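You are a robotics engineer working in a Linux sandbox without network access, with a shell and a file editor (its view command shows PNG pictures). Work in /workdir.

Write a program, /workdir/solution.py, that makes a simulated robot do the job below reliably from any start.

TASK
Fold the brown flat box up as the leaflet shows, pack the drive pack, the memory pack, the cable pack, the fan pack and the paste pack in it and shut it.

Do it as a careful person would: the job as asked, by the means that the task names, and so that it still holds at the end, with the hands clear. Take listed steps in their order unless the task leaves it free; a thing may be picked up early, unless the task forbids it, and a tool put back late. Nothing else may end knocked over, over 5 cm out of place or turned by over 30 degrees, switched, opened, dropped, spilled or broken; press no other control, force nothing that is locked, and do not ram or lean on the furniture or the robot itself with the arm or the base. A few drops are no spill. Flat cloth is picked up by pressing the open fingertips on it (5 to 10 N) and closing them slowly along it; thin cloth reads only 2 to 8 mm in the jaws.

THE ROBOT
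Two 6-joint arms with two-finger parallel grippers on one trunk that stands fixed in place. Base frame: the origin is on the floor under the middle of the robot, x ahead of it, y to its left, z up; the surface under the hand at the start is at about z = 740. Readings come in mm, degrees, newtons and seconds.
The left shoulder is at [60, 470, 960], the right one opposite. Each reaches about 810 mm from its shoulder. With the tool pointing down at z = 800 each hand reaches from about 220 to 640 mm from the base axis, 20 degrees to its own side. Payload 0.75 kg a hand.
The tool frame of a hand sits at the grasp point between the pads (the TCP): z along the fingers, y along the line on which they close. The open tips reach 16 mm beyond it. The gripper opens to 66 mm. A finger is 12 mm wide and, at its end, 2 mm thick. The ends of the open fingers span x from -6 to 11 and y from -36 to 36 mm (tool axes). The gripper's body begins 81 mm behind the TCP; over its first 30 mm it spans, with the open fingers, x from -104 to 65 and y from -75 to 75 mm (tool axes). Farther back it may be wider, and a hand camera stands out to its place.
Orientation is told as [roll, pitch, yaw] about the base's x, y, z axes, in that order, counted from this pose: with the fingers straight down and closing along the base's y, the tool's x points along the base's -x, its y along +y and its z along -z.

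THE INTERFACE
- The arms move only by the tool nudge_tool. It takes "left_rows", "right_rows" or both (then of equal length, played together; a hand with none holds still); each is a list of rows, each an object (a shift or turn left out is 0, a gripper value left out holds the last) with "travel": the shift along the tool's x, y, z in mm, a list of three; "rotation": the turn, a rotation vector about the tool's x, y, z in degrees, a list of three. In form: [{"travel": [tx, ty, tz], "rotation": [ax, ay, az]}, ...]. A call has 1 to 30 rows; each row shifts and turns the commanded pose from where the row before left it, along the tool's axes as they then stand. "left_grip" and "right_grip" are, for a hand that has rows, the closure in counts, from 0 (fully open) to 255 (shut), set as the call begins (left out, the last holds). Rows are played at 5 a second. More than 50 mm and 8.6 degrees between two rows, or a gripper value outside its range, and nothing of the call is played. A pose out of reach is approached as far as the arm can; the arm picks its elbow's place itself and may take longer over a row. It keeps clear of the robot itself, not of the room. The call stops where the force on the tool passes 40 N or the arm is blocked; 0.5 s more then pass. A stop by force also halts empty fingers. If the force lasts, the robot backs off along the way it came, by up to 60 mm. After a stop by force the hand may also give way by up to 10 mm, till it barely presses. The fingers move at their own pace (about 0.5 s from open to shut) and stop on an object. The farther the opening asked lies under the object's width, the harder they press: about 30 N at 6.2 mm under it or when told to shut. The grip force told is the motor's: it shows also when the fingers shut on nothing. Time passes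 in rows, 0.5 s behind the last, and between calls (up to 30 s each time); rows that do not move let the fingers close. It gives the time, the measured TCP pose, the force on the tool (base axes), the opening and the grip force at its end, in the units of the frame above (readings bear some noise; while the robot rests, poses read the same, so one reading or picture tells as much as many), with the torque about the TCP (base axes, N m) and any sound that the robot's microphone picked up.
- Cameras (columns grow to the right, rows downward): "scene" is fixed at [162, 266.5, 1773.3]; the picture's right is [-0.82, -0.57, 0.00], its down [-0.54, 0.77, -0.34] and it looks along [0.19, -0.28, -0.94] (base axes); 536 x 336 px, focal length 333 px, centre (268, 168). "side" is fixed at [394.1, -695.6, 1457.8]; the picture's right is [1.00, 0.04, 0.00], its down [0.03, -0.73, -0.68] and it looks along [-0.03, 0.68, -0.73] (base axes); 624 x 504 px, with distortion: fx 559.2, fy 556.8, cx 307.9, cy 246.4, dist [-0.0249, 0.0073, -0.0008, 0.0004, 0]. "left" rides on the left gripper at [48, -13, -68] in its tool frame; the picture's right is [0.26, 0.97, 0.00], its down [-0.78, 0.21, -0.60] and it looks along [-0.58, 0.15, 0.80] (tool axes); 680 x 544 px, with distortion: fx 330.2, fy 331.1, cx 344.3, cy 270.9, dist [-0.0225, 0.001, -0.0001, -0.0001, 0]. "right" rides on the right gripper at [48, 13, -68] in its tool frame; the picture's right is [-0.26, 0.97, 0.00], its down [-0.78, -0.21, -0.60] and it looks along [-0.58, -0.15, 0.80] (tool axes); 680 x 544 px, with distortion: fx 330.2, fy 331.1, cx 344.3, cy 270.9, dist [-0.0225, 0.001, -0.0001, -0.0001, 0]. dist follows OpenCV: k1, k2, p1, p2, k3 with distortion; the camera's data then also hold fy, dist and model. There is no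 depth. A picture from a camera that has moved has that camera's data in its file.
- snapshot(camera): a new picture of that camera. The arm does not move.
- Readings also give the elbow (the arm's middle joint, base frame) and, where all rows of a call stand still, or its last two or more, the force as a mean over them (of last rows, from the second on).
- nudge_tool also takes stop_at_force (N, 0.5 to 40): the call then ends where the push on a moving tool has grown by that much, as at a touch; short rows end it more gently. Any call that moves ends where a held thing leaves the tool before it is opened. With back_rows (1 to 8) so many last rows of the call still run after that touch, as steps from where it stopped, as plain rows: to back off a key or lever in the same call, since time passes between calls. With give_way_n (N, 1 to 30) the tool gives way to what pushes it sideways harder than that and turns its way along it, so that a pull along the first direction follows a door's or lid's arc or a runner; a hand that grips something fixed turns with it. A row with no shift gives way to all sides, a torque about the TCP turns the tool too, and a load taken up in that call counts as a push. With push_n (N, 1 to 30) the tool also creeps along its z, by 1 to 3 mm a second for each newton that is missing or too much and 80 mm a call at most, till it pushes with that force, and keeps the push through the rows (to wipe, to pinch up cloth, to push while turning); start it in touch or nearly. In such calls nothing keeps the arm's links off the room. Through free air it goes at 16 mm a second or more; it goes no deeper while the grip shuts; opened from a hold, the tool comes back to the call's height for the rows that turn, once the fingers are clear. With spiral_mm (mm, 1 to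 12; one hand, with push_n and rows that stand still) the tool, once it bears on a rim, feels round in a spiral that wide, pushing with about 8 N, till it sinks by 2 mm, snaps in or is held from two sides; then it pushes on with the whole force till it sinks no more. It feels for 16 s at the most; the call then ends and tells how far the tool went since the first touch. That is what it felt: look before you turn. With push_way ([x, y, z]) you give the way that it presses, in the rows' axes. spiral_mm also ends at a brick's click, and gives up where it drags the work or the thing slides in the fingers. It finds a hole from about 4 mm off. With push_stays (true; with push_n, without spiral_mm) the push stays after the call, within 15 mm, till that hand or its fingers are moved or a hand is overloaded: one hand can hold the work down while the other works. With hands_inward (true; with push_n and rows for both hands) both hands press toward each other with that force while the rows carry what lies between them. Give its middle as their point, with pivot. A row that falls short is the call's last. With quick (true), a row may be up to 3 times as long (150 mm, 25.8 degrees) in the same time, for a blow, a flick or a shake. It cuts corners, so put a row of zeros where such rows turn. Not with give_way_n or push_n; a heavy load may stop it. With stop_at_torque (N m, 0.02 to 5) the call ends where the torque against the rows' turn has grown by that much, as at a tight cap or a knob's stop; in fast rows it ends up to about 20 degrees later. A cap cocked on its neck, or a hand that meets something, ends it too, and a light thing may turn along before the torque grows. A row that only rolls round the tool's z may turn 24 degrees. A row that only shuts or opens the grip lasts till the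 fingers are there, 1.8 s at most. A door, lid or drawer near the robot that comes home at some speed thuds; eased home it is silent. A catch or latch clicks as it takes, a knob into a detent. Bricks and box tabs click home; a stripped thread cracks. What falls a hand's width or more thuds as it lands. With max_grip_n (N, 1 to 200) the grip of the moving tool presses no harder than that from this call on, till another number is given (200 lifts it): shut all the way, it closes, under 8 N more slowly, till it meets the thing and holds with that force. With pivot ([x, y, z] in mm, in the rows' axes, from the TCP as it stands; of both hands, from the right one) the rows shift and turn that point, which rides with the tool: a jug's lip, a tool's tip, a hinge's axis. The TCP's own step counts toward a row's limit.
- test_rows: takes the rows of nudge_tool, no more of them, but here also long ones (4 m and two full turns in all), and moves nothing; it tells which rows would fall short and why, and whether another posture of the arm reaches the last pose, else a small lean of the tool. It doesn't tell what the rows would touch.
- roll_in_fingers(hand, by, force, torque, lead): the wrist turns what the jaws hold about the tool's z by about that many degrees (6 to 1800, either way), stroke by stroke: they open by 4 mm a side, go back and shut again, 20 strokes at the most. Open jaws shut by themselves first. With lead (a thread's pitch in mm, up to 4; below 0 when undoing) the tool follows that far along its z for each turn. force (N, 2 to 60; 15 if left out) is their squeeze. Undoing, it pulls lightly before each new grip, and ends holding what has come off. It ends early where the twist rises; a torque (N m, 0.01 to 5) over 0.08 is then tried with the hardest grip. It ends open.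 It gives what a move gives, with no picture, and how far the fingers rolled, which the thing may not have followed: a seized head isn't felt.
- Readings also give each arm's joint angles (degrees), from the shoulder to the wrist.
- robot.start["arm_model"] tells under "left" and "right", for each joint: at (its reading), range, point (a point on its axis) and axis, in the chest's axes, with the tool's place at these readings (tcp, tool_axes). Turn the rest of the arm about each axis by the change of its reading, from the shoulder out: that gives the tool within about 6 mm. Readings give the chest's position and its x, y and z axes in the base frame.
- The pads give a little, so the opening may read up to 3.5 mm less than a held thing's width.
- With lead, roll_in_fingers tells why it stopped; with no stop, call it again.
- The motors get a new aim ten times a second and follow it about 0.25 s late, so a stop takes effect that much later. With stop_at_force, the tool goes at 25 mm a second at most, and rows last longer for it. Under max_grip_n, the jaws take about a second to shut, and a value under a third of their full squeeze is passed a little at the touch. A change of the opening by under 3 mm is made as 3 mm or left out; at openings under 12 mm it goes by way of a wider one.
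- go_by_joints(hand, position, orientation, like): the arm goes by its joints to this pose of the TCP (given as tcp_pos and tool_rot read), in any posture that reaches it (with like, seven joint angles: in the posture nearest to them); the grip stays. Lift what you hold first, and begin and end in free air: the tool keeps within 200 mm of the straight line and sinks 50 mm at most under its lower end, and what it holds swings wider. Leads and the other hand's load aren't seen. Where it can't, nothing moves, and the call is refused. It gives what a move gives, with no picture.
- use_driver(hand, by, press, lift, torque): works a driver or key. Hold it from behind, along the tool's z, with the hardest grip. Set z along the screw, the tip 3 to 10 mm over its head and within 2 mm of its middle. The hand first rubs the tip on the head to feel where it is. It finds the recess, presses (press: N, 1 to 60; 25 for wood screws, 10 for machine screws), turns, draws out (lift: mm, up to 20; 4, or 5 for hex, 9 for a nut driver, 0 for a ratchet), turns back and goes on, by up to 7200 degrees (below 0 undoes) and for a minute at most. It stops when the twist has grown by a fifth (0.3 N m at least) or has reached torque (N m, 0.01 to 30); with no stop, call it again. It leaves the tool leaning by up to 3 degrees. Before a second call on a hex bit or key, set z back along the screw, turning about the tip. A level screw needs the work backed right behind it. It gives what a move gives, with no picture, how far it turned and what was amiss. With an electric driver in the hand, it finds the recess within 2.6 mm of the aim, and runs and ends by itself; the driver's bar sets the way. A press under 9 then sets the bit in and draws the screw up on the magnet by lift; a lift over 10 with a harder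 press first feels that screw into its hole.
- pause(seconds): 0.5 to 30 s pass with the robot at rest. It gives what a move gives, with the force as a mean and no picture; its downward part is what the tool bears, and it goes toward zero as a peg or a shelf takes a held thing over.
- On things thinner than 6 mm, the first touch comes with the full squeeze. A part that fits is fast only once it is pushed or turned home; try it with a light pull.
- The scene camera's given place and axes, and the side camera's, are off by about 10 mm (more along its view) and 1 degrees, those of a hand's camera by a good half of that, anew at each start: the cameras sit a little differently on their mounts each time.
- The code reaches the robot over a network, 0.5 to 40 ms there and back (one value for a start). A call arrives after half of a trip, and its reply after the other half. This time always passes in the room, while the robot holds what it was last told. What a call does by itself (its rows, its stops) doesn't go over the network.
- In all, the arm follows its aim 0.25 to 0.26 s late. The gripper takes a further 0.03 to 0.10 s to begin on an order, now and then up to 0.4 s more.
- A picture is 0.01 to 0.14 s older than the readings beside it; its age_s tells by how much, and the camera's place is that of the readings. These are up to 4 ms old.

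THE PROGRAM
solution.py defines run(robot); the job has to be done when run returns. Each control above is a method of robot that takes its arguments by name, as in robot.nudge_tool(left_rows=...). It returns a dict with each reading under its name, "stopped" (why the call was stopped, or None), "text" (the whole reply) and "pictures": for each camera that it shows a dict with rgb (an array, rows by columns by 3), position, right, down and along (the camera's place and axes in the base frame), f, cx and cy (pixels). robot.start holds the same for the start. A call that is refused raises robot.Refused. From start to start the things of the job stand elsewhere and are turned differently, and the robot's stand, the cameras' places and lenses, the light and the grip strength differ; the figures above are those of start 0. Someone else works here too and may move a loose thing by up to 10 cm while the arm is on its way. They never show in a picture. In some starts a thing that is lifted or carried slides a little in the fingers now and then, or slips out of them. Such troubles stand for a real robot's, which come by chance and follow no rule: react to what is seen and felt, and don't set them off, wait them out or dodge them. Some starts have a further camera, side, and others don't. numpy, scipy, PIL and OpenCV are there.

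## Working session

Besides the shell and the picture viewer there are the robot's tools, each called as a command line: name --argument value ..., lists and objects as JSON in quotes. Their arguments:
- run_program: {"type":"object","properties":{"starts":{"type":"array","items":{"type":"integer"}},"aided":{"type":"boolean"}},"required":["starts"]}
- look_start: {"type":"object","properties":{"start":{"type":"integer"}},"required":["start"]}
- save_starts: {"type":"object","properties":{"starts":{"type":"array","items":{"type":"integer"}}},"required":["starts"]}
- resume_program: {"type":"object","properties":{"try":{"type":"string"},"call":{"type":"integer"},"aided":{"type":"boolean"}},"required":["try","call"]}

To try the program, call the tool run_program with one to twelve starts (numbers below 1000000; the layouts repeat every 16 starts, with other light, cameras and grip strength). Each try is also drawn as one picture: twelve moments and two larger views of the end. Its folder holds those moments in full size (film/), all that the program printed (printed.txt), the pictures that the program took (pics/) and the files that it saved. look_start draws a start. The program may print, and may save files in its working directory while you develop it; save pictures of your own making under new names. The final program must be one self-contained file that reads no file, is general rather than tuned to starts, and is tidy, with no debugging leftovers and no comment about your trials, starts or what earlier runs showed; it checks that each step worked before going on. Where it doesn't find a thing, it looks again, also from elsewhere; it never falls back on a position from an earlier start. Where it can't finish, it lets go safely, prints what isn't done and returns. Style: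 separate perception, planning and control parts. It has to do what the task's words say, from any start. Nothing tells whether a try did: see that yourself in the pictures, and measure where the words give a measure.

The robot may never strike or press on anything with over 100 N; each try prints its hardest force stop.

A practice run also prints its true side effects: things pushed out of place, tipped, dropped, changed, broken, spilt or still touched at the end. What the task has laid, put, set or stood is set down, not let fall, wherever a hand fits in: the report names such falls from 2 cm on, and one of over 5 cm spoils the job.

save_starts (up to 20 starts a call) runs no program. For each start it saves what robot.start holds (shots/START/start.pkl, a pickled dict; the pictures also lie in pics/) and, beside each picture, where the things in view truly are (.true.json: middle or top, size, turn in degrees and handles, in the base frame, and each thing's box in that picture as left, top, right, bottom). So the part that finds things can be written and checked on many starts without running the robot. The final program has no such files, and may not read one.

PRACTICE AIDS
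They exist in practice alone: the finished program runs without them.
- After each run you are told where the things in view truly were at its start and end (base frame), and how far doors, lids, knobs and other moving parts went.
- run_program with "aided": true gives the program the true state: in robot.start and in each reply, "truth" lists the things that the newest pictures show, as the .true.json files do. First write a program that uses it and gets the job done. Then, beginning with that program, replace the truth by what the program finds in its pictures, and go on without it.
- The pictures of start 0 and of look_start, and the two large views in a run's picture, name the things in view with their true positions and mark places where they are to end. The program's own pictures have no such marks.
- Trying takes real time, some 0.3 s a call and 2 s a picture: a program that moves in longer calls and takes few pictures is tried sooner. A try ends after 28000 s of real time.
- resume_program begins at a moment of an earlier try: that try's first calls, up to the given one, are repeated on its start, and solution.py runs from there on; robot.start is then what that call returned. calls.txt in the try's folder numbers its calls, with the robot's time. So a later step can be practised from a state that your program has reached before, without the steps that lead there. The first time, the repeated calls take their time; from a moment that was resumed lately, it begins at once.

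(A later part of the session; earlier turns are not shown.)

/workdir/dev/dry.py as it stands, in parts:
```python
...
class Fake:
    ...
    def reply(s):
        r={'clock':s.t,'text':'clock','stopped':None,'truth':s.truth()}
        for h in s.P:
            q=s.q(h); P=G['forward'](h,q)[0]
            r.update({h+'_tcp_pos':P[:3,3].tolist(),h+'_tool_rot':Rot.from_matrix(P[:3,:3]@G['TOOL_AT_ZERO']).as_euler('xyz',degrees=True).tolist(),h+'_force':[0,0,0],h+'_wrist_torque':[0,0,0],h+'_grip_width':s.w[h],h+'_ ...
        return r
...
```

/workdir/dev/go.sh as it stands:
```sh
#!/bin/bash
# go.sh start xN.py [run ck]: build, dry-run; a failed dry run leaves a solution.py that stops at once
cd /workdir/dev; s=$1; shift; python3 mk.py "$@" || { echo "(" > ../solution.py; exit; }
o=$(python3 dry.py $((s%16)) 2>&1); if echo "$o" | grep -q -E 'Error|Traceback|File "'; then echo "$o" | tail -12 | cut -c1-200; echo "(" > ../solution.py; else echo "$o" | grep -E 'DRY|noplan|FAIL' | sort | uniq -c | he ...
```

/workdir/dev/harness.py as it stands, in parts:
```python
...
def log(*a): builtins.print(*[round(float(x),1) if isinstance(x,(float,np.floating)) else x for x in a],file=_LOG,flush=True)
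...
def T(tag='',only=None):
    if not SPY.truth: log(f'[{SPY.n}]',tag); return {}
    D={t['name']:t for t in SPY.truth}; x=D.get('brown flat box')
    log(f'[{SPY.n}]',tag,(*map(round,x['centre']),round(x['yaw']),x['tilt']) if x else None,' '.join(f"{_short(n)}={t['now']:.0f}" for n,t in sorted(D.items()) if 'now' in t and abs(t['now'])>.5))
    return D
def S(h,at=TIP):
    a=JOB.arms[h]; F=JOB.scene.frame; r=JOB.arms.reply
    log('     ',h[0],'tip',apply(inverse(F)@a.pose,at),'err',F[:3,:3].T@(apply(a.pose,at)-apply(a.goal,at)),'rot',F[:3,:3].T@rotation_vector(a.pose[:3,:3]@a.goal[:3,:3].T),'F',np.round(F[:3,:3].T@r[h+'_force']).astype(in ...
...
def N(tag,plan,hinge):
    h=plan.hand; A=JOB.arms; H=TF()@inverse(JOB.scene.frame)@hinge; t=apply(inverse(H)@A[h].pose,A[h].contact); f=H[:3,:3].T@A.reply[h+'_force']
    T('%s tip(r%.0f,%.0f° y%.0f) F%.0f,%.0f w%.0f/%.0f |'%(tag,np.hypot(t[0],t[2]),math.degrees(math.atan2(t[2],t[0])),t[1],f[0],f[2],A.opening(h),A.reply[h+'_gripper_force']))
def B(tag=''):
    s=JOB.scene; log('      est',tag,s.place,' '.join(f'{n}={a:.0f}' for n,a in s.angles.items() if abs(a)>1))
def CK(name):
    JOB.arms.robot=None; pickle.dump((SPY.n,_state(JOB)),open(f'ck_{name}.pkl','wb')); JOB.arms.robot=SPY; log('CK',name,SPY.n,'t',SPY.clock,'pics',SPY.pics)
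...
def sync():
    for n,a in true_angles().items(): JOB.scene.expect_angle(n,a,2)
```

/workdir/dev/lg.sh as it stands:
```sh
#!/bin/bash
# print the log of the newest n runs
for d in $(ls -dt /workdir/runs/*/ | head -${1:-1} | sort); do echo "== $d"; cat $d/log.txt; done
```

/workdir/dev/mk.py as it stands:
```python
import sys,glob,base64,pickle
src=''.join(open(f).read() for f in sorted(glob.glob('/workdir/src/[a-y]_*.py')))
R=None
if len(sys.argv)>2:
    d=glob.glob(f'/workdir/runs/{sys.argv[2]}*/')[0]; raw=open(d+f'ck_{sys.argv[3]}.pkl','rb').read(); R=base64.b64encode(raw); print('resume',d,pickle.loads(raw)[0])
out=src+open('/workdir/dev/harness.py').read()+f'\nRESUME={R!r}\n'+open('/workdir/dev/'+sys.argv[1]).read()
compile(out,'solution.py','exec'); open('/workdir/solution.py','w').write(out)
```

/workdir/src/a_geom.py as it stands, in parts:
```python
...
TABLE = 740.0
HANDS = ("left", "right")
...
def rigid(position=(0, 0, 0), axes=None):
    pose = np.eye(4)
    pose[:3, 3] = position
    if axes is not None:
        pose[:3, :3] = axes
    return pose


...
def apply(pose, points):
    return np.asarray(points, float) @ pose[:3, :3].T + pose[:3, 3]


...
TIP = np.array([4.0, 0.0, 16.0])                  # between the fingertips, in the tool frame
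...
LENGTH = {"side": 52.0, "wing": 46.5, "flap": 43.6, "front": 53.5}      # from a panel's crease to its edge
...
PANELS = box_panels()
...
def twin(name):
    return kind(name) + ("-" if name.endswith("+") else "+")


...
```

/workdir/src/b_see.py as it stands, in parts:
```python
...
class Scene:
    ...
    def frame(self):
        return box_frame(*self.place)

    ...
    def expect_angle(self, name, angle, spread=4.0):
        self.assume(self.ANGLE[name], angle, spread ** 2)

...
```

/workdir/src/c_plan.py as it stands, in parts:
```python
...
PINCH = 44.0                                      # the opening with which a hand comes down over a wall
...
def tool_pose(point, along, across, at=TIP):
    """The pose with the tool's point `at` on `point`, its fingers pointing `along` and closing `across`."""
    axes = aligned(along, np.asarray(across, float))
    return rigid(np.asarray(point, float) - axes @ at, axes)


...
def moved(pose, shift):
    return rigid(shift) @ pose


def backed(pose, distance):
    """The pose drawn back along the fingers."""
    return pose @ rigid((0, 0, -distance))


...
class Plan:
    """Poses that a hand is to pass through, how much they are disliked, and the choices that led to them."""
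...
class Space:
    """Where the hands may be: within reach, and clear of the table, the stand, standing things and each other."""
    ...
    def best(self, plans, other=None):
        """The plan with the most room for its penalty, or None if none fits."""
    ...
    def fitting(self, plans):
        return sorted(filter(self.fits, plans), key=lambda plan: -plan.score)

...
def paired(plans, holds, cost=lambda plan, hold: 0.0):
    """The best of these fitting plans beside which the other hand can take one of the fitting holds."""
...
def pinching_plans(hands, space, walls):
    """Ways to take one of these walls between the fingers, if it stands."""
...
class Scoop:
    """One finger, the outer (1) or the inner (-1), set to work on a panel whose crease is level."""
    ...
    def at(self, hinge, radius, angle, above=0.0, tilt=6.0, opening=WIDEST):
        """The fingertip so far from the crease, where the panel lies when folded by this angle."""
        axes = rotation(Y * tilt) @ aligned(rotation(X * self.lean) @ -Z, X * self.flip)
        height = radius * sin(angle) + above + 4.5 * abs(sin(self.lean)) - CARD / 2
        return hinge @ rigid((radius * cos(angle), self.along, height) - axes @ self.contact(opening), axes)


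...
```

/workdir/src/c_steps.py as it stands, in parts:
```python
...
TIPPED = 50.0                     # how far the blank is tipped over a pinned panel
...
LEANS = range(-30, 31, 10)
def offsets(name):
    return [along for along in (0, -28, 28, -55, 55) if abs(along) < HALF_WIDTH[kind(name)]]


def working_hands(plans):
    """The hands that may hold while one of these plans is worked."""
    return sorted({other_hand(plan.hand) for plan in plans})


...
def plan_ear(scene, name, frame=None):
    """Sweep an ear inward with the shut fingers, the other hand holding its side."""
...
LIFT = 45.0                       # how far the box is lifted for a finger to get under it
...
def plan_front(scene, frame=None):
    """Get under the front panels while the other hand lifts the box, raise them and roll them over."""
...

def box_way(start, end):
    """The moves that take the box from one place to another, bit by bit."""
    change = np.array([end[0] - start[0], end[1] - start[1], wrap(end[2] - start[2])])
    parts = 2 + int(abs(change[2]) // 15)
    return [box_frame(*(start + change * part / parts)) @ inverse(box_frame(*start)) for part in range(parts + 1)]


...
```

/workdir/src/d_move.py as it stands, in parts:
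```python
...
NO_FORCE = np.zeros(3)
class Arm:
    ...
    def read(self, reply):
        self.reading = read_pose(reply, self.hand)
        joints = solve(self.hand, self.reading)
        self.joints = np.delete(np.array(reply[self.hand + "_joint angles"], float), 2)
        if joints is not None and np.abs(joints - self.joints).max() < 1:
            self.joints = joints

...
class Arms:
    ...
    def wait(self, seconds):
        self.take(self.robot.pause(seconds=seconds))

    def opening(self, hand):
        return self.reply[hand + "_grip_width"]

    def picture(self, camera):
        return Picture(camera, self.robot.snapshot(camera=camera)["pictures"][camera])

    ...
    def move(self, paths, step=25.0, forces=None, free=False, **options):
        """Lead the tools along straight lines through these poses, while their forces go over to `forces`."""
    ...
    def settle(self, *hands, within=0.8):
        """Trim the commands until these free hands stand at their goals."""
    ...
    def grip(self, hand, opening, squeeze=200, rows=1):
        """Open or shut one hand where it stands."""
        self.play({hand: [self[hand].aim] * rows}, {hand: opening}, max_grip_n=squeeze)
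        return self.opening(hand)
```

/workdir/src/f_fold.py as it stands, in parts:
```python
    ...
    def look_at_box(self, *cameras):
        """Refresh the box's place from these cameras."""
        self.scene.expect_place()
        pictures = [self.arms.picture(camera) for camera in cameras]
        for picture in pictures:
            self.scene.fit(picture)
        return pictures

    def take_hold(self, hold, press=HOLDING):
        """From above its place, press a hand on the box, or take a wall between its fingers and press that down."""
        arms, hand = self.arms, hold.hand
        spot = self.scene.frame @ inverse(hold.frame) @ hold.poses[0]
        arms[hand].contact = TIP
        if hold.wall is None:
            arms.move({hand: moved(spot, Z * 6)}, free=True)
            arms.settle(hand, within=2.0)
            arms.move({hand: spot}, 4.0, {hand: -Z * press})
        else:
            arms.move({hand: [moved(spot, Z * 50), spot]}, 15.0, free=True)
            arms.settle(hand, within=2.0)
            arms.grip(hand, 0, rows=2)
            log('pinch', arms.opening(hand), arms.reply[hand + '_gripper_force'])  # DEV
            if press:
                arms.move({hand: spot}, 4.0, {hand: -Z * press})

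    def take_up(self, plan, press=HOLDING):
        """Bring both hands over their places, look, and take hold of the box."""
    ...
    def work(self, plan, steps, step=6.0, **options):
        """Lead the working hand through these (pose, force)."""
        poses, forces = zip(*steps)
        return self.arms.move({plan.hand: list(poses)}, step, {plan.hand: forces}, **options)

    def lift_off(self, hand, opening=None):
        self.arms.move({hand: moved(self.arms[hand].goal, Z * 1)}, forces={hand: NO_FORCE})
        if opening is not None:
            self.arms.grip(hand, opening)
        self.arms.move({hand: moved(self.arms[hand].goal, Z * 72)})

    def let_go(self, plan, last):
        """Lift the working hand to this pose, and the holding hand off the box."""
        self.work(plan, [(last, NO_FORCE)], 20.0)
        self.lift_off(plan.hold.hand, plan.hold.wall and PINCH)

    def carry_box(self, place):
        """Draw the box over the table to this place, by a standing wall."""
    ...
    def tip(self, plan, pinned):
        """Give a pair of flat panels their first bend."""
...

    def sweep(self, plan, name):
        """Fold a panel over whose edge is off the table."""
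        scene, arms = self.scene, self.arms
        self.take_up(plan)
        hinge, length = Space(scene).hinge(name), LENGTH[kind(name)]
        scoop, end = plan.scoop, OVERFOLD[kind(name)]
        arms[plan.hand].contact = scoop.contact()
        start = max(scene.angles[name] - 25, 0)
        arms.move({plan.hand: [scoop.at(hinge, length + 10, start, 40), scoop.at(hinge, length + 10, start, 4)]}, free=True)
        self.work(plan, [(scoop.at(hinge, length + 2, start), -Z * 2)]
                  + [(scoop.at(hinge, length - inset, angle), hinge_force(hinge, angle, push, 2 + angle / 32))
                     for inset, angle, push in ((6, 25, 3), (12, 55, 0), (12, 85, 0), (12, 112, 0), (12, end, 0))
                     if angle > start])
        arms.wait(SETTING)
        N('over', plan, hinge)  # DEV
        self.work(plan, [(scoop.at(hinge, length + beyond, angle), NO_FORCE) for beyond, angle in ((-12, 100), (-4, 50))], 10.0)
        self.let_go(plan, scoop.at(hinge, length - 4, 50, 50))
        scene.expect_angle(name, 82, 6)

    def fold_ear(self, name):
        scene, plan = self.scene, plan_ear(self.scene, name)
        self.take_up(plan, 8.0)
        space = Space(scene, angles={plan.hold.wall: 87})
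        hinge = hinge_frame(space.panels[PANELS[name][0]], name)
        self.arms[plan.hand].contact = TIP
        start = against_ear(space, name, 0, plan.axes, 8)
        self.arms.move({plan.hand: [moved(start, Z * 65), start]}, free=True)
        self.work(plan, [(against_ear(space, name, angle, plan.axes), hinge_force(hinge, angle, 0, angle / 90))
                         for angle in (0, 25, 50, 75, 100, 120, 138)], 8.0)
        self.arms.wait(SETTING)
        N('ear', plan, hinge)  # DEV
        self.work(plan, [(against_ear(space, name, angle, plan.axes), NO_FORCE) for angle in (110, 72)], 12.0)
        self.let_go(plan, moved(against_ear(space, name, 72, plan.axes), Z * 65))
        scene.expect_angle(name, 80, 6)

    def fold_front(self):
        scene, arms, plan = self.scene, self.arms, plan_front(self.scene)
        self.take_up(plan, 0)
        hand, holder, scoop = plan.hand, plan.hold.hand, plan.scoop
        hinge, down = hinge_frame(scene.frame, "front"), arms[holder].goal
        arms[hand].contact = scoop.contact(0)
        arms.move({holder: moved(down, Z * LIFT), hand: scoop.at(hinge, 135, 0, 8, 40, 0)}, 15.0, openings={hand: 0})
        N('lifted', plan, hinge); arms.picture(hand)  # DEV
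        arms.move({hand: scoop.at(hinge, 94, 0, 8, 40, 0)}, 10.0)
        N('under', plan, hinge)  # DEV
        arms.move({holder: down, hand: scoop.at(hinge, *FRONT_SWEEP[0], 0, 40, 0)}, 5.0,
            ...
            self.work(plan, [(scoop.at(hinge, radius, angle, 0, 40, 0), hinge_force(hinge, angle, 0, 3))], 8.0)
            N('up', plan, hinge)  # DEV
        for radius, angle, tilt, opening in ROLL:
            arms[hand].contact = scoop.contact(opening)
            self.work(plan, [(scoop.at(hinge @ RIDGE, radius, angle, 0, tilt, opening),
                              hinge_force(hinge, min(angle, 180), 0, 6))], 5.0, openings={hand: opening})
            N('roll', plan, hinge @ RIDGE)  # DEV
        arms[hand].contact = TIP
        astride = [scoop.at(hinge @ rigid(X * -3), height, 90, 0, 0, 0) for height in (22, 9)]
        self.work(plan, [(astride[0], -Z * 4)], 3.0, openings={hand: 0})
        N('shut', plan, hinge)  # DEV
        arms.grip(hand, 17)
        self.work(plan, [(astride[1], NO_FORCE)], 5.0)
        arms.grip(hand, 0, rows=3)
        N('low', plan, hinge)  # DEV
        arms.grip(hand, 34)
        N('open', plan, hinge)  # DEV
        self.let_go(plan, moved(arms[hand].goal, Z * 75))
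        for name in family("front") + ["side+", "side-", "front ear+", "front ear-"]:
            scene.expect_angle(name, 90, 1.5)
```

```bash
cd /workdir; python3 - <<'EOF'
p='/workdir/src/f_fold.py'; s=open(p).read()
a=s.index("        arms[hand].contact = TIP\n        self.work(plan, [(scoop.at(pivot, reach - 25, TIPPED - 4"); b=s.index("    def sweep")
s=s[:a]+'''        self.pinch_fold(plan, scoop.at(pivot, reach - 25, TIPPED - 4, 0, 30, 0), pivot @ rigid(X * plan.span), length)
        scene.expect_angle(pinned, 23, 8)
        scene.expect_angle(twin(pinned), 48, 8)

    def pinch_fold(self, plan, pinch, hinge, length):
        """Shut the fingers on a raised panel, take the other hand away, and stand the panel upright on its crease."""
        arms, hand = self.arms, plan.hand
        arms[hand].contact = TIP
        self.work(plan, [(pinch, NO_FORCE)], 9.0, openings={hand: 0})
        arms.grip(hand, 0)
        N('pinched', plan, hinge)  # DEV
        self.lift_off(plan.hold.hand, plan.hold.wall and PINCH)
        self.work(plan, [(plan.scoop.at(hinge, length - 25, 90, above, tilt, 0), -Z * press)
                         for above, tilt, press in ((14, 12, 0), (0, 0, 5))], 10.0)
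        arms.wait(1.5)
        N('down', plan, hinge)  # DEV
        self.work(plan, [(plan.scoop.at(hinge, length - 22, 72, 0, 12, 0), NO_FORCE)], 8.0)
        arms.grip(hand, PINCH)
        arms.move({hand: moved(backed(arms[hand].goal, 35), Z * 40)})

    def raise_flap(self, plan):
        """Lift the lid by a wing, so that the other hand can pinch the flap."""
        arms, hand, holder, scoop, length = self.arms, plan.hand, plan.hold.hand, plan.scoop, LENGTH["flap"]
        self.take_up(plan, 0)
        hinge = Space(self.scene).hinge("flap")
        arms[hand].contact = TIP
        arms.move({holder: moved(arms[holder].goal, Z * LIFT), hand: scoop.at(hinge, length + 35, 0, LIFT - 6, 50, 0)}, 15.0)
        N('lifted', plan, hinge); arms.picture(hand)  # DEV
        arms.move({hand: scoop.at(hinge, length - 16, 0, LIFT - 6, 50, 0)}, 12.0)
        self.pinch_fold(plan, scoop.at(hinge, length - 24, 0, LIFT, 50, 0), hinge, length)
        self.scene.expect_angle("flap", 48, 8)

'''+s[b:]
s=s.replace('''    def fold_ear(self, name):
        scene, plan = self.scene, plan_ear(self.scene, name)
''','''    def fold_ear(self, plan, name):
        scene = self.scene
''').replace('''    def fold_front(self):
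        scene, arms, plan = self.scene, self.arms, plan_front(self.scene)
''','''    def fold_front(self, plan):
        scene, arms = self.scene, self.arms
''')
open(p,'w').write(s)
p='/workdir/src/c_steps.py'; s=open(p).read()
s=s.replace('''def box_way''','''def plan_flap(scene, frame=None):
    """Pinch the flap while the other hand lifts the lid by a wing, and stand it up."""
    space = Space(scene, frame, without=["flap"])
    hinge, length = space.hinge("flap"), LENGTH["flap"]
    plans = []
    for hand, along, lean, flip in itertools.product(HANDS, offsets("flap"), LEANS, (1, -1)):
        scoop = Scoop(along, lean, flip)
        poses = [scoop.at(hinge, length + beyond, 0, above, 50, 0) for beyond, above in ((35, 90), (35, LIFT - 6), (-24, LIFT))]
        poses += [scoop.at(hinge, length - 25, 90, above, 0, 0) for above in (0, 70)]
        plans.append(Plan(hand, poses, 0.3 * abs(lean) + 0.04 * abs(along), scoop=scoop))
    plans, whole = space.fitting(plans), Space(scene, frame)
    return paired(plans, whole.fitting(pinching_plans(working_hands(plans), whole, ("wing+", "wing-"))))


def box_way''')
open(p,'w').write(s)
EOF
cat >> dev/harness.py <<'EOF'
def todo(j,planner,do,*a):
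    p=planner(j.scene,*a)
    if p is None: log('noplan',planner.__name__,a); return
    log('>>',planner.__name__,*a); do(p,*a); j.look_at_box(p.hand,'scene'); B('after'); T('done'); sync()
EOF
cat > dev/x11.py <<'EOF'
def main(j):
    j.carry_box((415,-30,0)); CK('carried')
    for n in('back ear-','back ear+','front ear-','front ear+'): todo(j,plan_ear,j.fold_ear,n)
    CK('ears'); todo(j,plan_front,j.fold_front); CK('rolled')
EOF
dev/go.sh 1 x11.py 032 sides
```

```text
resume /workdir/runs/032_start1/ 77
built
```

resume_program --try "032_start1" --call 77 --aided true

```text
start 1: the program ran to its end; ended at 279 s after 118 calls; force stops 0; side effects: none; picture: runs/033_start1/film.png
truly, at the start (base frame, mm): brown flat box middle [411.0, -69.0, 741.0], turned -12.0 degrees; drive pack middle [428.0, 339.0, 748.0], turned -74.0 degrees; brown flat box inside top [412.0, -67.0, 743.0], turned -12.0 degrees; memory pack middle [293.0, 329.0, 748.0], turned -3.0 degrees; cable pack middle [481.0, -332.0, 749.0], turned -141.0 degrees; fan pack middle [430.0, -488.0, 749.0], turned 110.0 degrees; paste pack middle [575.0, 380.0, 749.0], turned -101.0 degrees; brown flat box front wall middle [388.0, -180.0, 741.0], turned to -0.0 degrees (shut 90.0, open 0.0); brown flat box wall top middle [381.0, -209.0, 741.0], turned to -0.0 degrees (shut 90.0, open 0.0); brown flat box inner wall middle [375.0, -238.0, 741.0], turned to -0.0 degrees (shut 90.0, open 0.0); brown flat box left front ear middle [263.0, -153.0, 741.0], turned to -0.0 degrees (shut 90.0, open 0.0); brown flat box left lid wing middle [343.0, 175.0, 741.0], turned to 0.0 degrees (shut 90.0, open 0.0); brown flat box right front ear middle [513.0, -206.0, 741.0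], turned to -0.0 degrees (shut 90.0, open 0.0); brown flat box left side middle [286.0, -42.0, 741.0], turned to 0.0 degrees (shut 90.0, open 0.0); brown flat box left back ear middle [309.0, 68.0, 741.0], turned to 0.0 degrees (shut 90.0, open 0.0); brown flat box right side middle [537.0, -96.0, 741.0], turned to 0.0 degrees (shut 90.0, open 0.0)
truly, at the end (base frame, mm): brown flat box middle [415.0, -30.0, 741.0], turned 0.0 degrees; drive pack middle [426.0, 344.0, 748.0], turned -82.0 degrees; brown flat box inside top [415.0, -28.0, 743.0], turned 0.0 degrees; memory pack middle [293.0, 329.0, 748.0], turned -3.0 degrees; cable pack middle [481.0, -332.0, 749.0], turned -141.0 degrees; fan pack middle [430.0, -488.0, 749.0], turned 110.0 degrees; paste pack middle [575.0, 380.0, 749.0], turned -101.0 degrees; brown flat box inner wall middle [415.0, -127.0, 803.0], turned to 50.8 degrees (shut 90.0, open 0.0); brown flat box wall top middle [415.0, -149.0, 786.0], turned to 46.2 degrees (shut 90.0, open 0.0); brown flat box right front ear middle [493.0, -119.0, 773.0], turned to 78.9 degrees (shut 90.0, open 0.0); brown flat box front wall middle [415.0, -133.0, 762.0], turned to 50.5 degrees (shut 90.0, open 0.0); brown flat box left back ear middle [338.0, 57.0, 773.0], turned to 84.1 degrees (shut 90.0, open 0.0); brown flat box left side middle [309.0, -29.0, 768.0], turned to 80.2 degrees (shut 90.0, open 0.0); brown flat box left front ear middle [338.0, -116.0, 773.0], turned to 83.6 degrees (shut 90.0, open 0.0); brown flat box right side middle [521.0, -30.0, 768.0], turned to 79.6 degrees (shut 90.0, open 0.0); brown flat box back wall middle [415.0, 84.0, 743.0], turned to 4.0 degrees (shut 90.0, open 0.0)
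truly, parts that move: brown flat box front wall turns from 90 (shut) to 0 (open) degrees: -0 at the start, -0 to 90.6 on the way, 50.5 at the end; brown flat box wall top turns from 90 (shut) to 0 (open) degrees: -0 at the start, -0 to 84 on the way, 46.2 at the end; brown flat box inner wall turns from 90 (shut) to 0 (open) degrees: -0 at the start, -0 to 92.4 on the way, 50.8 at the end; brown flat box left front ear turns from 90 (shut) to 0 (open) degrees: -0 at the start, -5.8 to 143.7 on the way, 83.6 at the end; brown flat box left lid wing turns from 90 (shut) to 0 (open) degrees: 0 at the start, 0 to 1.4 on the way, 1.4 at the end; brown flat box right front ear turns from 90 (shut) to 0 (open) degrees: -0 at the start, -4.5 to 132.8 on the way, 78.9 at the end; brown flat box left side turns from 90 (shut) to 0 (open) degrees: 0 at the start, 0 to 137.5 on the way, 80.2 at the end; brown flat box left back ear turns from 90 (shut) to 0 (open) degrees: 0 at the start, -5.8 to 144.9 on the way, 84.1 at the end
```

```bash
cd /workdir; dev/lg.sh 1
```

```text
== /workdir/runs/033_start1/
carry left side- [392.6 -71.5 344.5] -> [415 -30   0] 20.0 7.4
pinch 1.8 33.3
      est felt [414.2 -31.3  -0.3] back=1 side+=79 front ear+=-1 back ear+=-1 side-=80 back ear-=-1
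      est seen [414.8 -30.1  -0.3] back=1 lid=-1 side+=80 wing+=-1 side-=79 wing-=1
[89] carried (415, -34, 741, -1, 0) bwall=1 -bear=-1 -fear=-1 -wing=1 -side=80 +bear=-1 +side=79
CK carried 89 t 131.2 pics 3
>> plan_ear back ear-
left room 20.0 pen 6.6 hold side- 11.9 2.7
pinch 1.8 32.8
      est held [414.7 -29.4  -0.5] back=1 lid=-1 side+=80 wing+=-1 side-=79 wing-=1
[97] held (415, -34, 742, -1, 0) bwall=1 -bear=-1 -fear=-1 -wing=1 -side=86 lid=-2
[100] ear tip(r38,134° y-17) F9,-8 w0/23 | (415, -34, 742, -1, 0) bwall=1 -bear=145 -fear=-1 -wing=1 -side=86 lid=-2
      est after [413.9 -31.   -0.6] side+=80 wing+=-2 side-=79 back ear-=79 wing-=1
[107] done (414, -35, 741, -1, 0) bwall=1 -bear=84 -fear=-1 -wing=1 -side=80 lid=-2 +bear=-1
>> plan_ear back ear+
left room 20.0 pen 6.6 hold side+ 14.3 2.7
pinch 1.8 32.9
      est held [416.  -28.3  -0.8] front=1 back=2 lid=-1 side+=80 back ear+=-2 wing+=-2 side-=80 back ear-=84 wing-=1
[117] held (416, -35, 741, -1, 0) bwall=2 lid=-2 +bear=-1 +fear=-1 +side=86
[120] ear tip(r35,127° y15) F8,9 w0/23 | (416, -35, 741, -1, 0) bwall=2 -bear=84 +bear=139 +fear=-1 +side=87
      est after [415.3 -31.3  -0.7] back=1 lid=-1 side+=80 back ear+=82 wing+=-2 side-=79 back ear-=84 wing-=1
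[127] done (416, -36, 742, -1, 0) bwall=2 -bear=84 lid=-2 +bear=81 +fear=-1 +side=80
>> plan_ear front ear-
right room 20.0 pen 6.7 hold side- 12.0 3.1
pinch 1.8 33.3
      est held [416.1 -33.   -1.4] back=2 lid=-2 side+=79 front ear+=-1 back ear+=81 side-=79 back ear-=84 wing-=1
[134] held (416, -37, 741, -1, 0) bwall=2 -bear=84 -fear=-1 -wing=1 -side=86 +bear=81
[137] ear tip(r48,139° y16) F5,-6 w0/25 | (416, -37, 741, -1, 0) bwall=2 -bear=84 -fear=144 -side=86 +fear=-1 +side=79
      est after [414.7 -32.7  -0.5] back=2 lid=-2 side+=81 front ear+=-1 back ear+=81 wing+=-1 side-=79 front ear-=81 back ear-=84 wing-=2
[144] done (415, -36, 741, -1, 0) bwall=2 -bear=84 -fear=84 -side=80 +bear=81 +fear=-1
>> plan_ear front ear+
right room 20.0 pen 2.2 hold side+ 9.4 4.3
pinch 1.8 33.2
      est held [406.2 -36.8   2.7] back=2 lid=-2 side+=80 front ear+=-1 back ear+=81 wing+=-1 side-=80 front ear-=85 back ear-=84 wing-=2
[154] held (416, -36, 741, -1, 0) bwall=2 -bear=84 +bear=68 +fear=-1 +side=86
[157] ear tip(r47,128° y-16) F7,8 w0/25 | (416, -35, 741, -1, 0) bwall=2 -fear=84 -side=80 +bear=68 +fear=133 +side=86
      est after [413.9 -31.2  -0.6] back=1 lid=-1 side+=80 front ear+=74 back ear+=81 wing+=-2 side-=79 front ear-=85 back ear-=84 wing-=2
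[164] done (414, -35, 741, -1, 0) bwall=2 -bear=84 -fear=84 +bear=68 +fear=77 +side=80
CK ears 164 t 240.6 pics 23
>> plan_front
right room 20.0 pen 1.2 hold side- 12.8 1.5
pinch 1.8 33.3
      est held [415.4 -32.4   0.3] front=-1 back=2 lid=-2 side+=80 front ear+=77 back ear+=69 wing+=-2 side-=79 front ear-=84 back ear-=84 wing-=1
[171] held (416, -35, 742, 0, 0) bwall=2 -bear=84 -fear=84 -wing=1 -side=86 +fear=77
[172] lifted tip(r132,3° y31) F2,3 w0/26 | (413, -34, 768, 0, 12) bwall=3 -bear=84 -fear=84 -wing=1 -side=75 +fear=77
[174] under tip(r106,3° y32) F5,4 w0/26 | (414, -29, 767, 1, 12) bwall=3 -bear=84 -fear=84 -wing=1 -side=75 +fear=77
[176] down tip(r100,20° y31) F4,-6 w0/26 | (416, -26, 743, 1, 1) bwall=4 fwall=16 innerwall=9 -bear=84 -fear=84 -wing=1 -side=88 +fear=77 walltop=10
[177] up tip(r97,42° y31) F3,-5 w0/26 | (416, -26, 743, 1, 1) bwall=4 fwall=36 innerwall=9 -bear=84 -fear=84 -wing=1 -side=88 +fear=77 walltop=10
[178] up tip(r90,67° y25) F2,-1 w0/26 | (416, -26, 742, 1, 0) bwall=4 fwall=62 innerwall=7 -bear=84 -fear=86 -side=87 +fear=81 +side=76 walltop=8
[179] up tip(r90,87° y24) F6,2 w0/26 | (416, -26, 741, 1, 0) bwall=4 fwall=82 innerwall=6 -bear=84 -fear=89 -side=87 +fear=87 +side=75 walltop=7
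[180] roll tip(r33,111° y24) F7,5 w25/0 | (416, -26, 741, 1, 0) bwall=4 fwall=91 innerwall=11 -bear=84 -fear=90 -side=87 +fear=92 +side=75 walltop=13
[181] roll tip(r34,144° y20) F3,8 w50/1 | (419, -23, 741, 3, 0) bwall=4 fwall=91 innerwall=14 -bear=84 -fear=93 -side=87 +fear=99 +side=77 walltop=40
[182] roll tip(r33,175° y21) F2,11 w51/4 | (418, -23, 741, 3, 0) bwall=4 fwall=90 innerwall=15 -bear=84 -fear=92 -side=87 +fear=106 +side=85 walltop=71
[183] roll tip(r31,-143° y20) F2,7 w40/2 | (418, -23, 741, 3, 0) bwall=4 fwall=87 innerwall=53 -bear=84 -fear=89 -side=88 +fear=89 +side=88 walltop=81
[184] roll tip(r35,-128° y20) F4,6 w32/1 | (417, -25, 741, 2, 0) bwall=4 fwall=88 innerwall=68 -bear=84 -fear=89 -side=89 +fear=90 +side=89 walltop=84
[185] shut tip(r26,109° y20) F-8,12 w15/33 | (416, -26, 741, 1, 0) bwall=4 fwall=89 innerwall=83 -bear=84 -fear=90 -side=89 +fear=90 +side=89 walltop=83
[188] low tip(r22,116° y18) F6,22 w15/27 | (415, -29, 741, 0, 0) bwall=4 fwall=90 innerwall=92 -bear=84 -fear=90 -side=88 +fear=90 +side=88 walltop=76
[189] open tip(r23,119° y19) F-6,-0 w34/0 | (415, -29, 741, 0, 0) bwall=4 fwall=88 innerwall=81 -bear=84 -fear=89 -side=88 +fear=89 +side=88 walltop=72
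      est after [417.1 -56.4   0.5] front=88 ridge=90 inner=90 back=2 lid=-2 side+=86 front ear+=90 back ear+=69 wing+=-2 side-=90 front ear-=87 back ear-=84 wing-=1
[195] done (415, -30, 741, 0, 0) bwall=4 fwall=50 innerwall=51 -bear=84 -fear=84 -side=80 +fear=79 +side=80 walltop=46
CK rolled 195 t 279.4 pics 29
```

```bash
cd /workdir; ls runs/033_start1/ runs/033_start1/pics runs/033_start1/film | head -90 | tr '\n' ' '; cat dev/mont.py
```

```text
runs/033_start1/: calls.txt ck_carried.pkl ck_ears.pkl ck_rolled.pkl film film.png log.txt pics printed.txt solution.py  runs/033_start1/film: 00_26s.png 01_45s.png 02_68s.png 03_90s.png 04_106s.png 05_129s.png 06_139s.png 07_160s.png 08_186s.png 09_214s.png 10_254s.png 11_279s.png  runs/033_start1/pics: 100_left.json 100_left.png 110_scene.json 110_scene.png 111_left.json 111_left.png 113_left.json 113_left.png 114_right.json 114_right.png 120_left.json 120_left.png 131_left.json 131_left.png 132_scene.json 132_scene.png 134_left.json 134_left.png 135_right.json 135_right.png 142_left.json 142_left.png 153_left.json 153_left.png 154_scene.json 154_scene.png 156_left.json 156_left.png 157_right.json 157_right.png 161_right.json 161_right.png 172_right.json 172_right.png 173_scene.json 173_scene.png 175_left.json 175_left.png 176_right.json 176_right.png 183_right.json 183_right.png 193_right.json 193_right.png 194_scene.json 194_scene.png 196_left.json 196_left.png 197_right.json 197_right.png 201_right.json 201_right.png 203_right.json 203_right.png 226_right.json 226_right.png 227_scene.json 227_scene.png #!/usr/bin/env python3
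"""mont.py out cols scale files... (file may have :r for rot180, :x0,y0,x1,y1 crop)"""
import sys,cv2,numpy as np,os
out,cols,sc=sys.argv[1],int(sys.argv[2]),float(sys.argv[3])
ims=[]
for f in sys.argv[4:]:
    p=f.split(':'); im=cv2.imread(p[0])
    for o in p[1:]:
        if o=='r': im=cv2.rotate(im,cv2.ROTATE_180)
        elif o=='g': im=(255*(im/255.)**0.55).astype(np.uint8)
        else:
            a=list(map(int,o.split(','))); im=im[a[1]:a[3],a[0]:a[2]]
    im=cv2.resize(im,None,fx=sc,fy=sc,interpolation=cv2.INTER_CUBIC if sc>1 else cv2.INTER_AREA)
    cv2.putText(im,os.path.basename(p[0])[:-4],(3,14),0,0.5,(0,255,255),1)
    ims.append(im)
H=max(i.shape[0] for i in ims);W=max(i.shape[1] for i in ims)
R=(len(ims)+cols-1)//cols
M=np.zeros((R*H,cols*W,3),np.uint8)
for k,i in enumerate(ims): M[k//cols*H:k//cols*H+i.shape[0],k%cols*W:k%cols*W+i.shape[1]]=i
cv2.imwrite(out,M)
```

```bash
cd /workdir/runs/033_start1; python3 ../../dev/mont.py ../../v/a.png 2 1 pics/197_right.png:g pics/203_right.png:g pics/226_right.png:g pics/196_left.png:g
```

```text
(no output)
```

View /workdir/v/a.png

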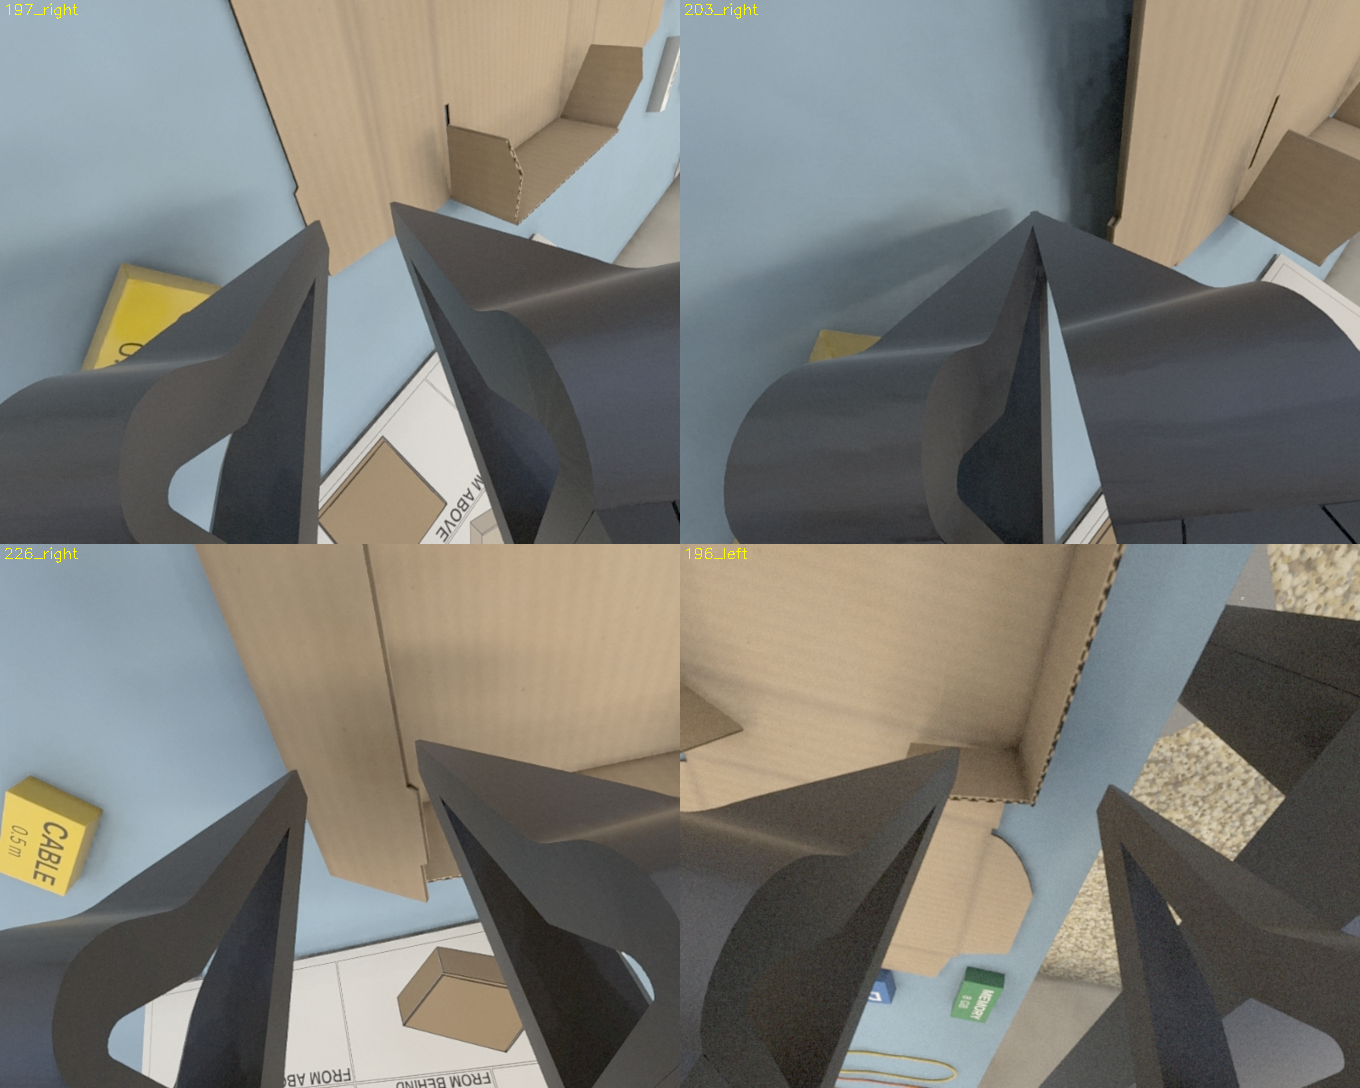

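```bash
cd /workdir; python3 - <<'EOF'
p='/workdir/src/f_fold.py'; s=open(p).read()
a=s.index("        astride = ["); b=s.index("        self.let_go(plan, moved(arms[hand].goal, Z * 75))")
s=s[:a]+'''        astride = scoop.at(hinge @ rigid(X * -11), 5, 90, 0, 0, 0)
        self.work(plan, [(astride, -Z * 10)], 4.0, openings={hand: 28})
        N('low', plan, hinge)  # DEV
        self.work(plan, [(scoop.at(hinge @ rigid(X * -3), 6, 90, 0, 0, 0), NO_FORCE)], 4.0, openings={hand: 0})
        N('shut', plan, hinge)  # DEV
        arms.grip(hand, 0, rows=5)
        N('shut', plan, hinge)  # DEV
        CK('shut')  # DEV
        arms.grip(hand, 34)
        N('open', plan, hinge)  # DEV
'''+s[b:]
open(p,'w').write(s)
EOF
cat > dev/x11.py <<'EOF'
def main(j):
    todo(j,plan_front,j.fold_front); CK('rolled')
EOF
dev/go.sh 1 x11.py 033 ears
```

```text
resume /workdir/runs/033_start1/ 164
built
```

resume_program --try "033_start1" --call 164 --aided true

```text
start 1: the program ran to its end; ended at 280 s after 30 calls; force stops 0; side effects: none; picture: runs/034_start1/film.png
truly, at the start (base frame, mm): brown flat box middle [411.0, -69.0, 741.0], turned -12.0 degrees; drive pack middle [428.0, 339.0, 748.0], turned -74.0 degrees; brown flat box inside top [412.0, -67.0, 743.0], turned -12.0 degrees; memory pack middle [293.0, 329.0, 748.0], turned -3.0 degrees; cable pack middle [481.0, -332.0, 749.0], turned -141.0 degrees; fan pack middle [430.0, -488.0, 749.0], turned 110.0 degrees; paste pack middle [575.0, 380.0, 749.0], turned -101.0 degrees; brown flat box front wall middle [388.0, -180.0, 741.0], turned to -0.0 degrees (shut 90.0, open 0.0); brown flat box wall top middle [381.0, -209.0, 741.0], turned to -0.0 degrees (shut 90.0, open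 0.0); brown flat box inner wall middle [375.0, -238.0, 741.0], turned to -0.0 degrees (shut 90.0, open 0.0); brown flat box left front ear middle [263.0, -153.0, 741.0], turned to -0.0 degrees (shut 90.0, open 0.0); brown flat box left lid wing middle [343.0, 175.0, 741.0], turned to 0.0 degrees (shut 90.0, open 0.0); brown flat box right front ear middle [513.0, -206.0, 741.0], turned to -0.0 degrees (shut 90.0, open 0.0); brown flat box left side middle [286.0, -42.0, 741.0], turned to 0.0 degrees (shut 90.0, open 0.0); brown flat box left back ear middle [309.0, 68.0, 741.0], turned to 0.0 degrees (shut 90.0, open 0.0); brown flat box right side middle [537.0, -96.0, 741.0], turned to 0.0 degrees (shut 90.0, open 0.0)
truly, at the end (base frame, mm): brown flat box middle [420.0, -35.0, 741.0], turned 1.0 degrees; drive pack middle [426.0, 345.0, 748.0], turned -83.0 degrees; brown flat box inside top [420.0, -34.0, 743.0], turned 1.0 degrees; memory pack middle [293.0, 329.0, 748.0], turned -3.0 degrees; cable pack middle [481.0, -332.0, 749.0], turned -141.0 degrees; fan pack middle [430.0, -488.0, 749.0], turned 110.0 degrees; paste pack middle [575.0, 380.0, 749.0], turned -101.0 degrees; brown flat box inner wall middle [421.0, -129.0, 798.0], turned to 58.6 degrees (shut 90.0, open 0.0); brown flat box wall top middle [422.0, -155.0, 786.0], turned to 51.4 degrees (shut 90.0, open 0.0); brown flat box right front ear middle [498.0, -122.0, 772.0], turned to 81.1 degrees (shut 90.0, open 0.0); brown flat box front wall middle [422.0, -139.0, 762.0], turned to 50.9 degrees (shut 90.0, open 0.0); brown flat box left back ear middle [342.0, 50.0, 772.0], turned to 84.1 degrees (shut 90.0, open 0.0); brown flat box left side middle [314.0, -37.0, 768.0], turned to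 81.3 degrees (shut 90.0, open 0.0); brown flat box left front ear middle [345.0, -123.0, 772.0], turned to 83.5 degrees (shut 90.0, open 0.0); brown flat box right side middle [525.0, -34.0, 768.0], turned to 82.2 degrees (shut 90.0, open 0.0); brown flat box back wall middle [418.0, 78.0, 742.0], turned to 1.6 degrees (shut 90.0, open 0.0)
truly, parts that move: brown flat box front wall turns from 90 (shut) to 0 (open) degrees: -0 at the start, -0 to 90.6 on the way, 50.9 at the end; brown flat box wall top turns from 90 (shut) to 0 (open) degrees: -0 at the start, -0 to 96.4 on the way, 51.4 at the end; brown flat box inner wall turns from 90 (shut) to 0 (open) degrees: -0 at the start, -0 to 109.8 on the way, 58.6 at the end; brown flat box left front ear turns from 90 (shut) to 0 (open) degrees: -0 at the start, -0.8 to 143.7 on the way, 83.5 at the end; brown flat box left lid wing turns from 90 (shut) to 0 (open) degrees: 0 at the start, 0 to 1.4 on the way, 1.4 at the end; brown flat box right front ear turns from 90 (shut) to 0 (open) degrees: -0 at the start, -1.2 to 132.8 on the way, 81.1 at the end; brown flat box left side turns from 90 (shut) to 0 (open) degrees: 0 at the start, 0 to 89.9 on the way, 81.3 at the end; brown flat box left back ear turns from 90 (shut) to 0 (open) degrees: 0 at the start, -1.2 to 144.9 on the way, 84.1 at the end
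```

```bash
cd /workdir; dev/lg.sh 1 | tail -12
```

```text
[182] roll tip(r37,-179° y18) F0,9 w51/3 | (418, -26, 741, 3, 0) bwall=4 fwall=90 innerwall=15 -bear=84 -fear=90 -side=88 +fear=106 +side=86 walltop=75
  !! 183 ['stopped in row 3 (right hand): the held thing left the tool; the commanded pose is now the measured one']
[183] roll tip(r34,-168° y18) F-2,2 w38/2 | (418, -26, 741, 2, 0) bwall=3 fwall=90 innerwall=14 -bear=84 -fear=92 -side=89 +fear=101 +side=91 walltop=88
[184] roll tip(r27,-152° y20) F4,11 w32/0 | (421, -23, 741, 4, 0) bwall=3 fwall=90 innerwall=27 -bear=84 -fear=92 -side=90 +fear=90 +side=90 walltop=96
[185] low tip(r16,164° y18) F6,4 w29/1 | (418, -29, 741, 1, 0) bwall=3 fwall=90 innerwall=62 -bear=84 -fear=90 -side=90 +fear=90 +side=90 walltop=96
[186] shut tip(r9,135° y18) F-11,-7 w8/28 | (418, -30, 744, 1, 1) bwall=3 fwall=90 innerwall=110 -bear=84 -fear=90 -side=88 +fear=90 +side=88 walltop=70
[187] shut tip(r9,134° y18) F-9,-7 w8/29 | (418, -30, 744, 1, 1) bwall=3 fwall=90 innerwall=110 -bear=84 -fear=90 -side=88 +fear=90 +side=88 walltop=70
CK shut 187 t 273.5 pics 4
[188] open tip(r11,147° y19) F2,-0 w34/1 | (416, -31, 742, 0, 0) bwall=4 fwall=89 innerwall=93 -bear=84 -fear=90 -side=88 +fear=90 +side=88 walltop=69
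      est after [422.1 -62.1   1.6] front=89 ridge=90 inner=90 back=2 lid=-2 side+=87 front ear+=90 back ear+=69 wing+=-2 side-=90 front ear-=87 back ear-=84 wing-=1
[194] done (420, -35, 741, 1, 0) bwall=2 fwall=51 innerwall=59 -bear=84 -fear=84 -side=81 +fear=81 +side=82 walltop=51
CK rolled 194 t 279.5 pics 6
```

```bash
cd /workdir; cat > dev/x12.py <<'EOF'
def main(j):
    A=j.arms; h='right'
    def R(t): T('%s w%.1f/%.0f F%s'%(t,A.opening(h),A.reply[h+'_gripper_force'],np.round(A.reply[h+'_force'])))
    g=A[h].goal
    A.move({h:g},forces={h:-Z*8}); R('down8')
    A.move({h:g},forces={h:-Z*20}); R('down20'); A.picture('left')
    for f in (20,14,9,5):
        A.grip(h,0,squeeze=f,rows=4); R('sq%d'%f)
    A.grip(h,14); R('w14')
    A.grip(h,20); R('w20')
EOF
dev/go.sh 1 x12.py 034 shut
```

```text
resume /workdir/runs/034_start1/ 187
built
```

resume_program --try "034_start1" --call 187 --aided true

```text
start 1: the program ran to its end; ended at 283 s after 9 calls; force stops 0; side effects: flat box left side is still touched; picture: runs/035_start1/film.png
truly, at the start (base frame, mm): brown flat box middle [411.0, -69.0, 741.0], turned -12.0 degrees; drive pack middle [428.0, 339.0, 748.0], turned -74.0 degrees; brown flat box inside top [412.0, -67.0, 743.0], turned -12.0 degrees; memory pack middle [293.0, 329.0, 748.0], turned -3.0 degrees; cable pack middle [481.0, -332.0, 749.0], turned -141.0 degrees; fan pack middle [430.0, -488.0, 749.0], turned 110.0 degrees; paste pack middle [575.0, 380.0, 749.0], turned -101.0 degrees; brown flat box front wall middle [388.0, -180.0, 741.0], turned to -0.0 degrees (shut 90.0, open 0.0); brown flat box wall top middle [381.0, -209.0, 741.0], turned to -0.0 degrees (shut 90.0, open 0.0); brown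 flat box inner wall middle [375.0, -238.0, 741.0], turned to -0.0 degrees (shut 90.0, open 0.0); brown flat box left front ear middle [263.0, -153.0, 741.0], turned to -0.0 degrees (shut 90.0, open 0.0); brown flat box left lid wing middle [343.0, 175.0, 741.0], turned to 0.0 degrees (shut 90.0, open 0.0); brown flat box right front ear middle [513.0, -206.0, 741.0], turned to -0.0 degrees (shut 90.0, open 0.0); brown flat box left side middle [286.0, -42.0, 741.0], turned to 0.0 degrees (shut 90.0, open 0.0); brown flat box left back ear middle [309.0, 68.0, 741.0], turned to 0.0 degrees (shut 90.0, open 0.0); brown flat box right side middle [537.0, -96.0, 741.0], turned to 0.0 degrees (shut 90.0, open 0.0)
truly, at the end (base frame, mm): brown flat box middle [416.0, -31.0, 743.0], turned 1.0 degrees; drive pack middle [426.0, 345.0, 748.0], turned -83.0 degrees; brown flat box inside top [416.0, -29.0, 744.0], turned 1.0 degrees; memory pack middle [293.0, 329.0, 748.0], turned -3.0 degrees; cable pack middle [481.0, -332.0, 749.0], turned -141.0 degrees; fan pack middle [430.0, -488.0, 749.0], turned 110.0 degrees; paste pack middle [575.0, 380.0, 749.0], turned -101.0 degrees; brown flat box front wall middle [417.0, -117.0, 769.0], turned to 89.7 degrees (shut 90.0, open 0.0); brown flat box inner wall middle [417.0, -110.0, 771.0], turned to 104.6 degrees (shut 90.0, open 0.0); brown flat box wall top middle [417.0, -114.0, 797.0], turned to 74.3 degrees (shut 90.0, open 0.0); brown flat box left back ear middle [342.0, 55.0, 769.0], turned to 84.1 degrees (shut 90.0, open 0.0); brown flat box right front ear middle [490.0, -113.0, 771.0], turned to 89.6 degrees (shut 90.0, open 0.0); brown flat box left side middle [314.0, -32.0, 768.0], turned to 88.4 degrees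 (shut 90.0, open 0.0); brown flat box left front ear middle [344.0, -115.0, 769.0], turned to 89.6 degrees (shut 90.0, open 0.0); brown flat box right side middle [518.0, -29.0, 770.0], turned to 88.5 degrees (shut 90.0, open 0.0); brown flat box back wall middle [415.0, 83.0, 744.0], turned to 3.2 degrees (shut 90.0, open 0.0)
truly, parts that move: brown flat box front wall turns from 90 (shut) to 0 (open) degrees: -0 at the start, -0 to 90.6 on the way, 89.7 at the end; brown flat box wall top turns from 90 (shut) to 0 (open) degrees: -0 at the start, -0 to 96.4 on the way, 74.3 at the end; brown flat box inner wall turns from 90 (shut) to 0 (open) degrees: -0 at the start, -0 to 109.8 on the way, 104.6 at the end; brown flat box left front ear turns from 90 (shut) to 0 (open) degrees: -0 at the start, -0 to 93.1 on the way, 89.6 at the end; brown flat box left lid wing turns from 90 (shut) to 0 (open) degrees: 0 at the start, 0 to 1.4 on the way, 1.4 at the end; brown flat box right front ear turns from 90 (shut) to 0 (open) degrees: -0 at the start, -0 to 106 on the way, 89.6 at the end; brown flat box left side turns from 90 (shut) to 0 (open) degrees: 0 at the start, 0 to 89.9 on the way, 88.4 at the end; brown flat box left back ear turns from 90 (shut) to 0 (open) degrees: 0 at the start, 0 to 84.1 on the way, 84.1 at the end
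```

```bash
cd /workdir; dev/lg.sh 1 | tail -12
```

```text
== /workdir/runs/035_start1/
[188] down8 w8.2/28 F[-0.  2. -3.] (417, -31, 743, 0, 1) bwall=3 fwall=90 innerwall=110 -bear=84 -fear=90 -side=88 +fear=90 +side=88 walltop=71
[189] down20 w8.2/29 F[0. 2. 6.] (416, -32, 742, 0, 0) bwall=4 fwall=90 innerwall=109 -bear=84 -fear=90 -side=88 +fear=90 +side=88 walltop=71
[191] sq20 w8.4/20 F[-2.  0.  7.] (415, -32, 742, 0, 0) bwall=4 fwall=90 innerwall=109 -bear=84 -fear=90 -side=88 +fear=90 +side=88 walltop=71
[192] sq14 w8.6/14 F[-3.  0.  6.] (415, -32, 742, 0, 0) bwall=4 fwall=90 innerwall=109 -bear=84 -fear=90 -side=88 +fear=90 +side=88 walltop=71
[193] sq9 w8.7/10 F[-3. -1.  7.] (415, -32, 742, 0, 0) bwall=3 fwall=90 innerwall=109 -bear=84 -fear=90 -side=88 +fear=90 +side=88 walltop=71
[194] sq5 w8.9/7 F[5. 7. 8.] (415, -32, 742, 0, 0) bwall=3 fwall=90 innerwall=106 -bear=84 -fear=90 -side=88 +fear=90 +side=88 walltop=74
[195] w14 w13.9/0 F[-3. -1.  1.] (416, -31, 742, 1, 0) bwall=3 fwall=90 innerwall=105 -bear=84 -fear=90 -side=88 +fear=90 +side=88 walltop=74
[196] w20 w19.9/0 F[-0.  0. -1.] (416, -31, 743, 1, 1) bwall=3 fwall=90 innerwall=105 -bear=84 -fear=90 -side=88 +fear=90 +side=88 walltop=74
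```

```bash
cd /workdir; cat > dev/x12.py <<'EOF'
def main(j):
    A=j.arms; h='right'
    def R(t): T('%s w%.1f/%.0f F%s'%(t,A.opening(h),A.reply[h+'_gripper_force'],np.round(A.reply[h+'_force'])))
    g=A[h].goal
    A.move({h:g},forces={h:-Z*12}); R('down')
    A.grip(h,0,squeeze=5,rows=5); R('sq')
    here=A[h].pose; tip=apply(here,TIP)
    A.grip(h,24); R('w24')
    A.move({h:moved(g,Z*75)},forces={h:NO_FORCE}); R('up'); A.picture(h); CK('up')
    top=np.array([*tip[:2],TABLE+57]); ax=j.scene.frame[:3,0]
    ps=[Plan(h,[moved(p,Z*20),p]) for s in(1,-1) for p in[tool_pose(top,-Z,ax*s)]]
    p=Space(j.scene,without=list(PANELS)).best(ps); log(p.room)
    A.move({h:p.poses[0]},free=True,openings={h:50}); A.settle(h)
    for f in (4,9,15,21):
        A.move({h:p.poses[1]},4.,{h:-Z*f}); R('press%d'%f); S(h)
    A.move({h:p.poses[0]},forces={h:NO_FORCE}); R('off'); CK('off')
EOF
dev/go.sh 1 x12.py 034 shut
```

```text
resume /workdir/runs/034_start1/ 187
built
```

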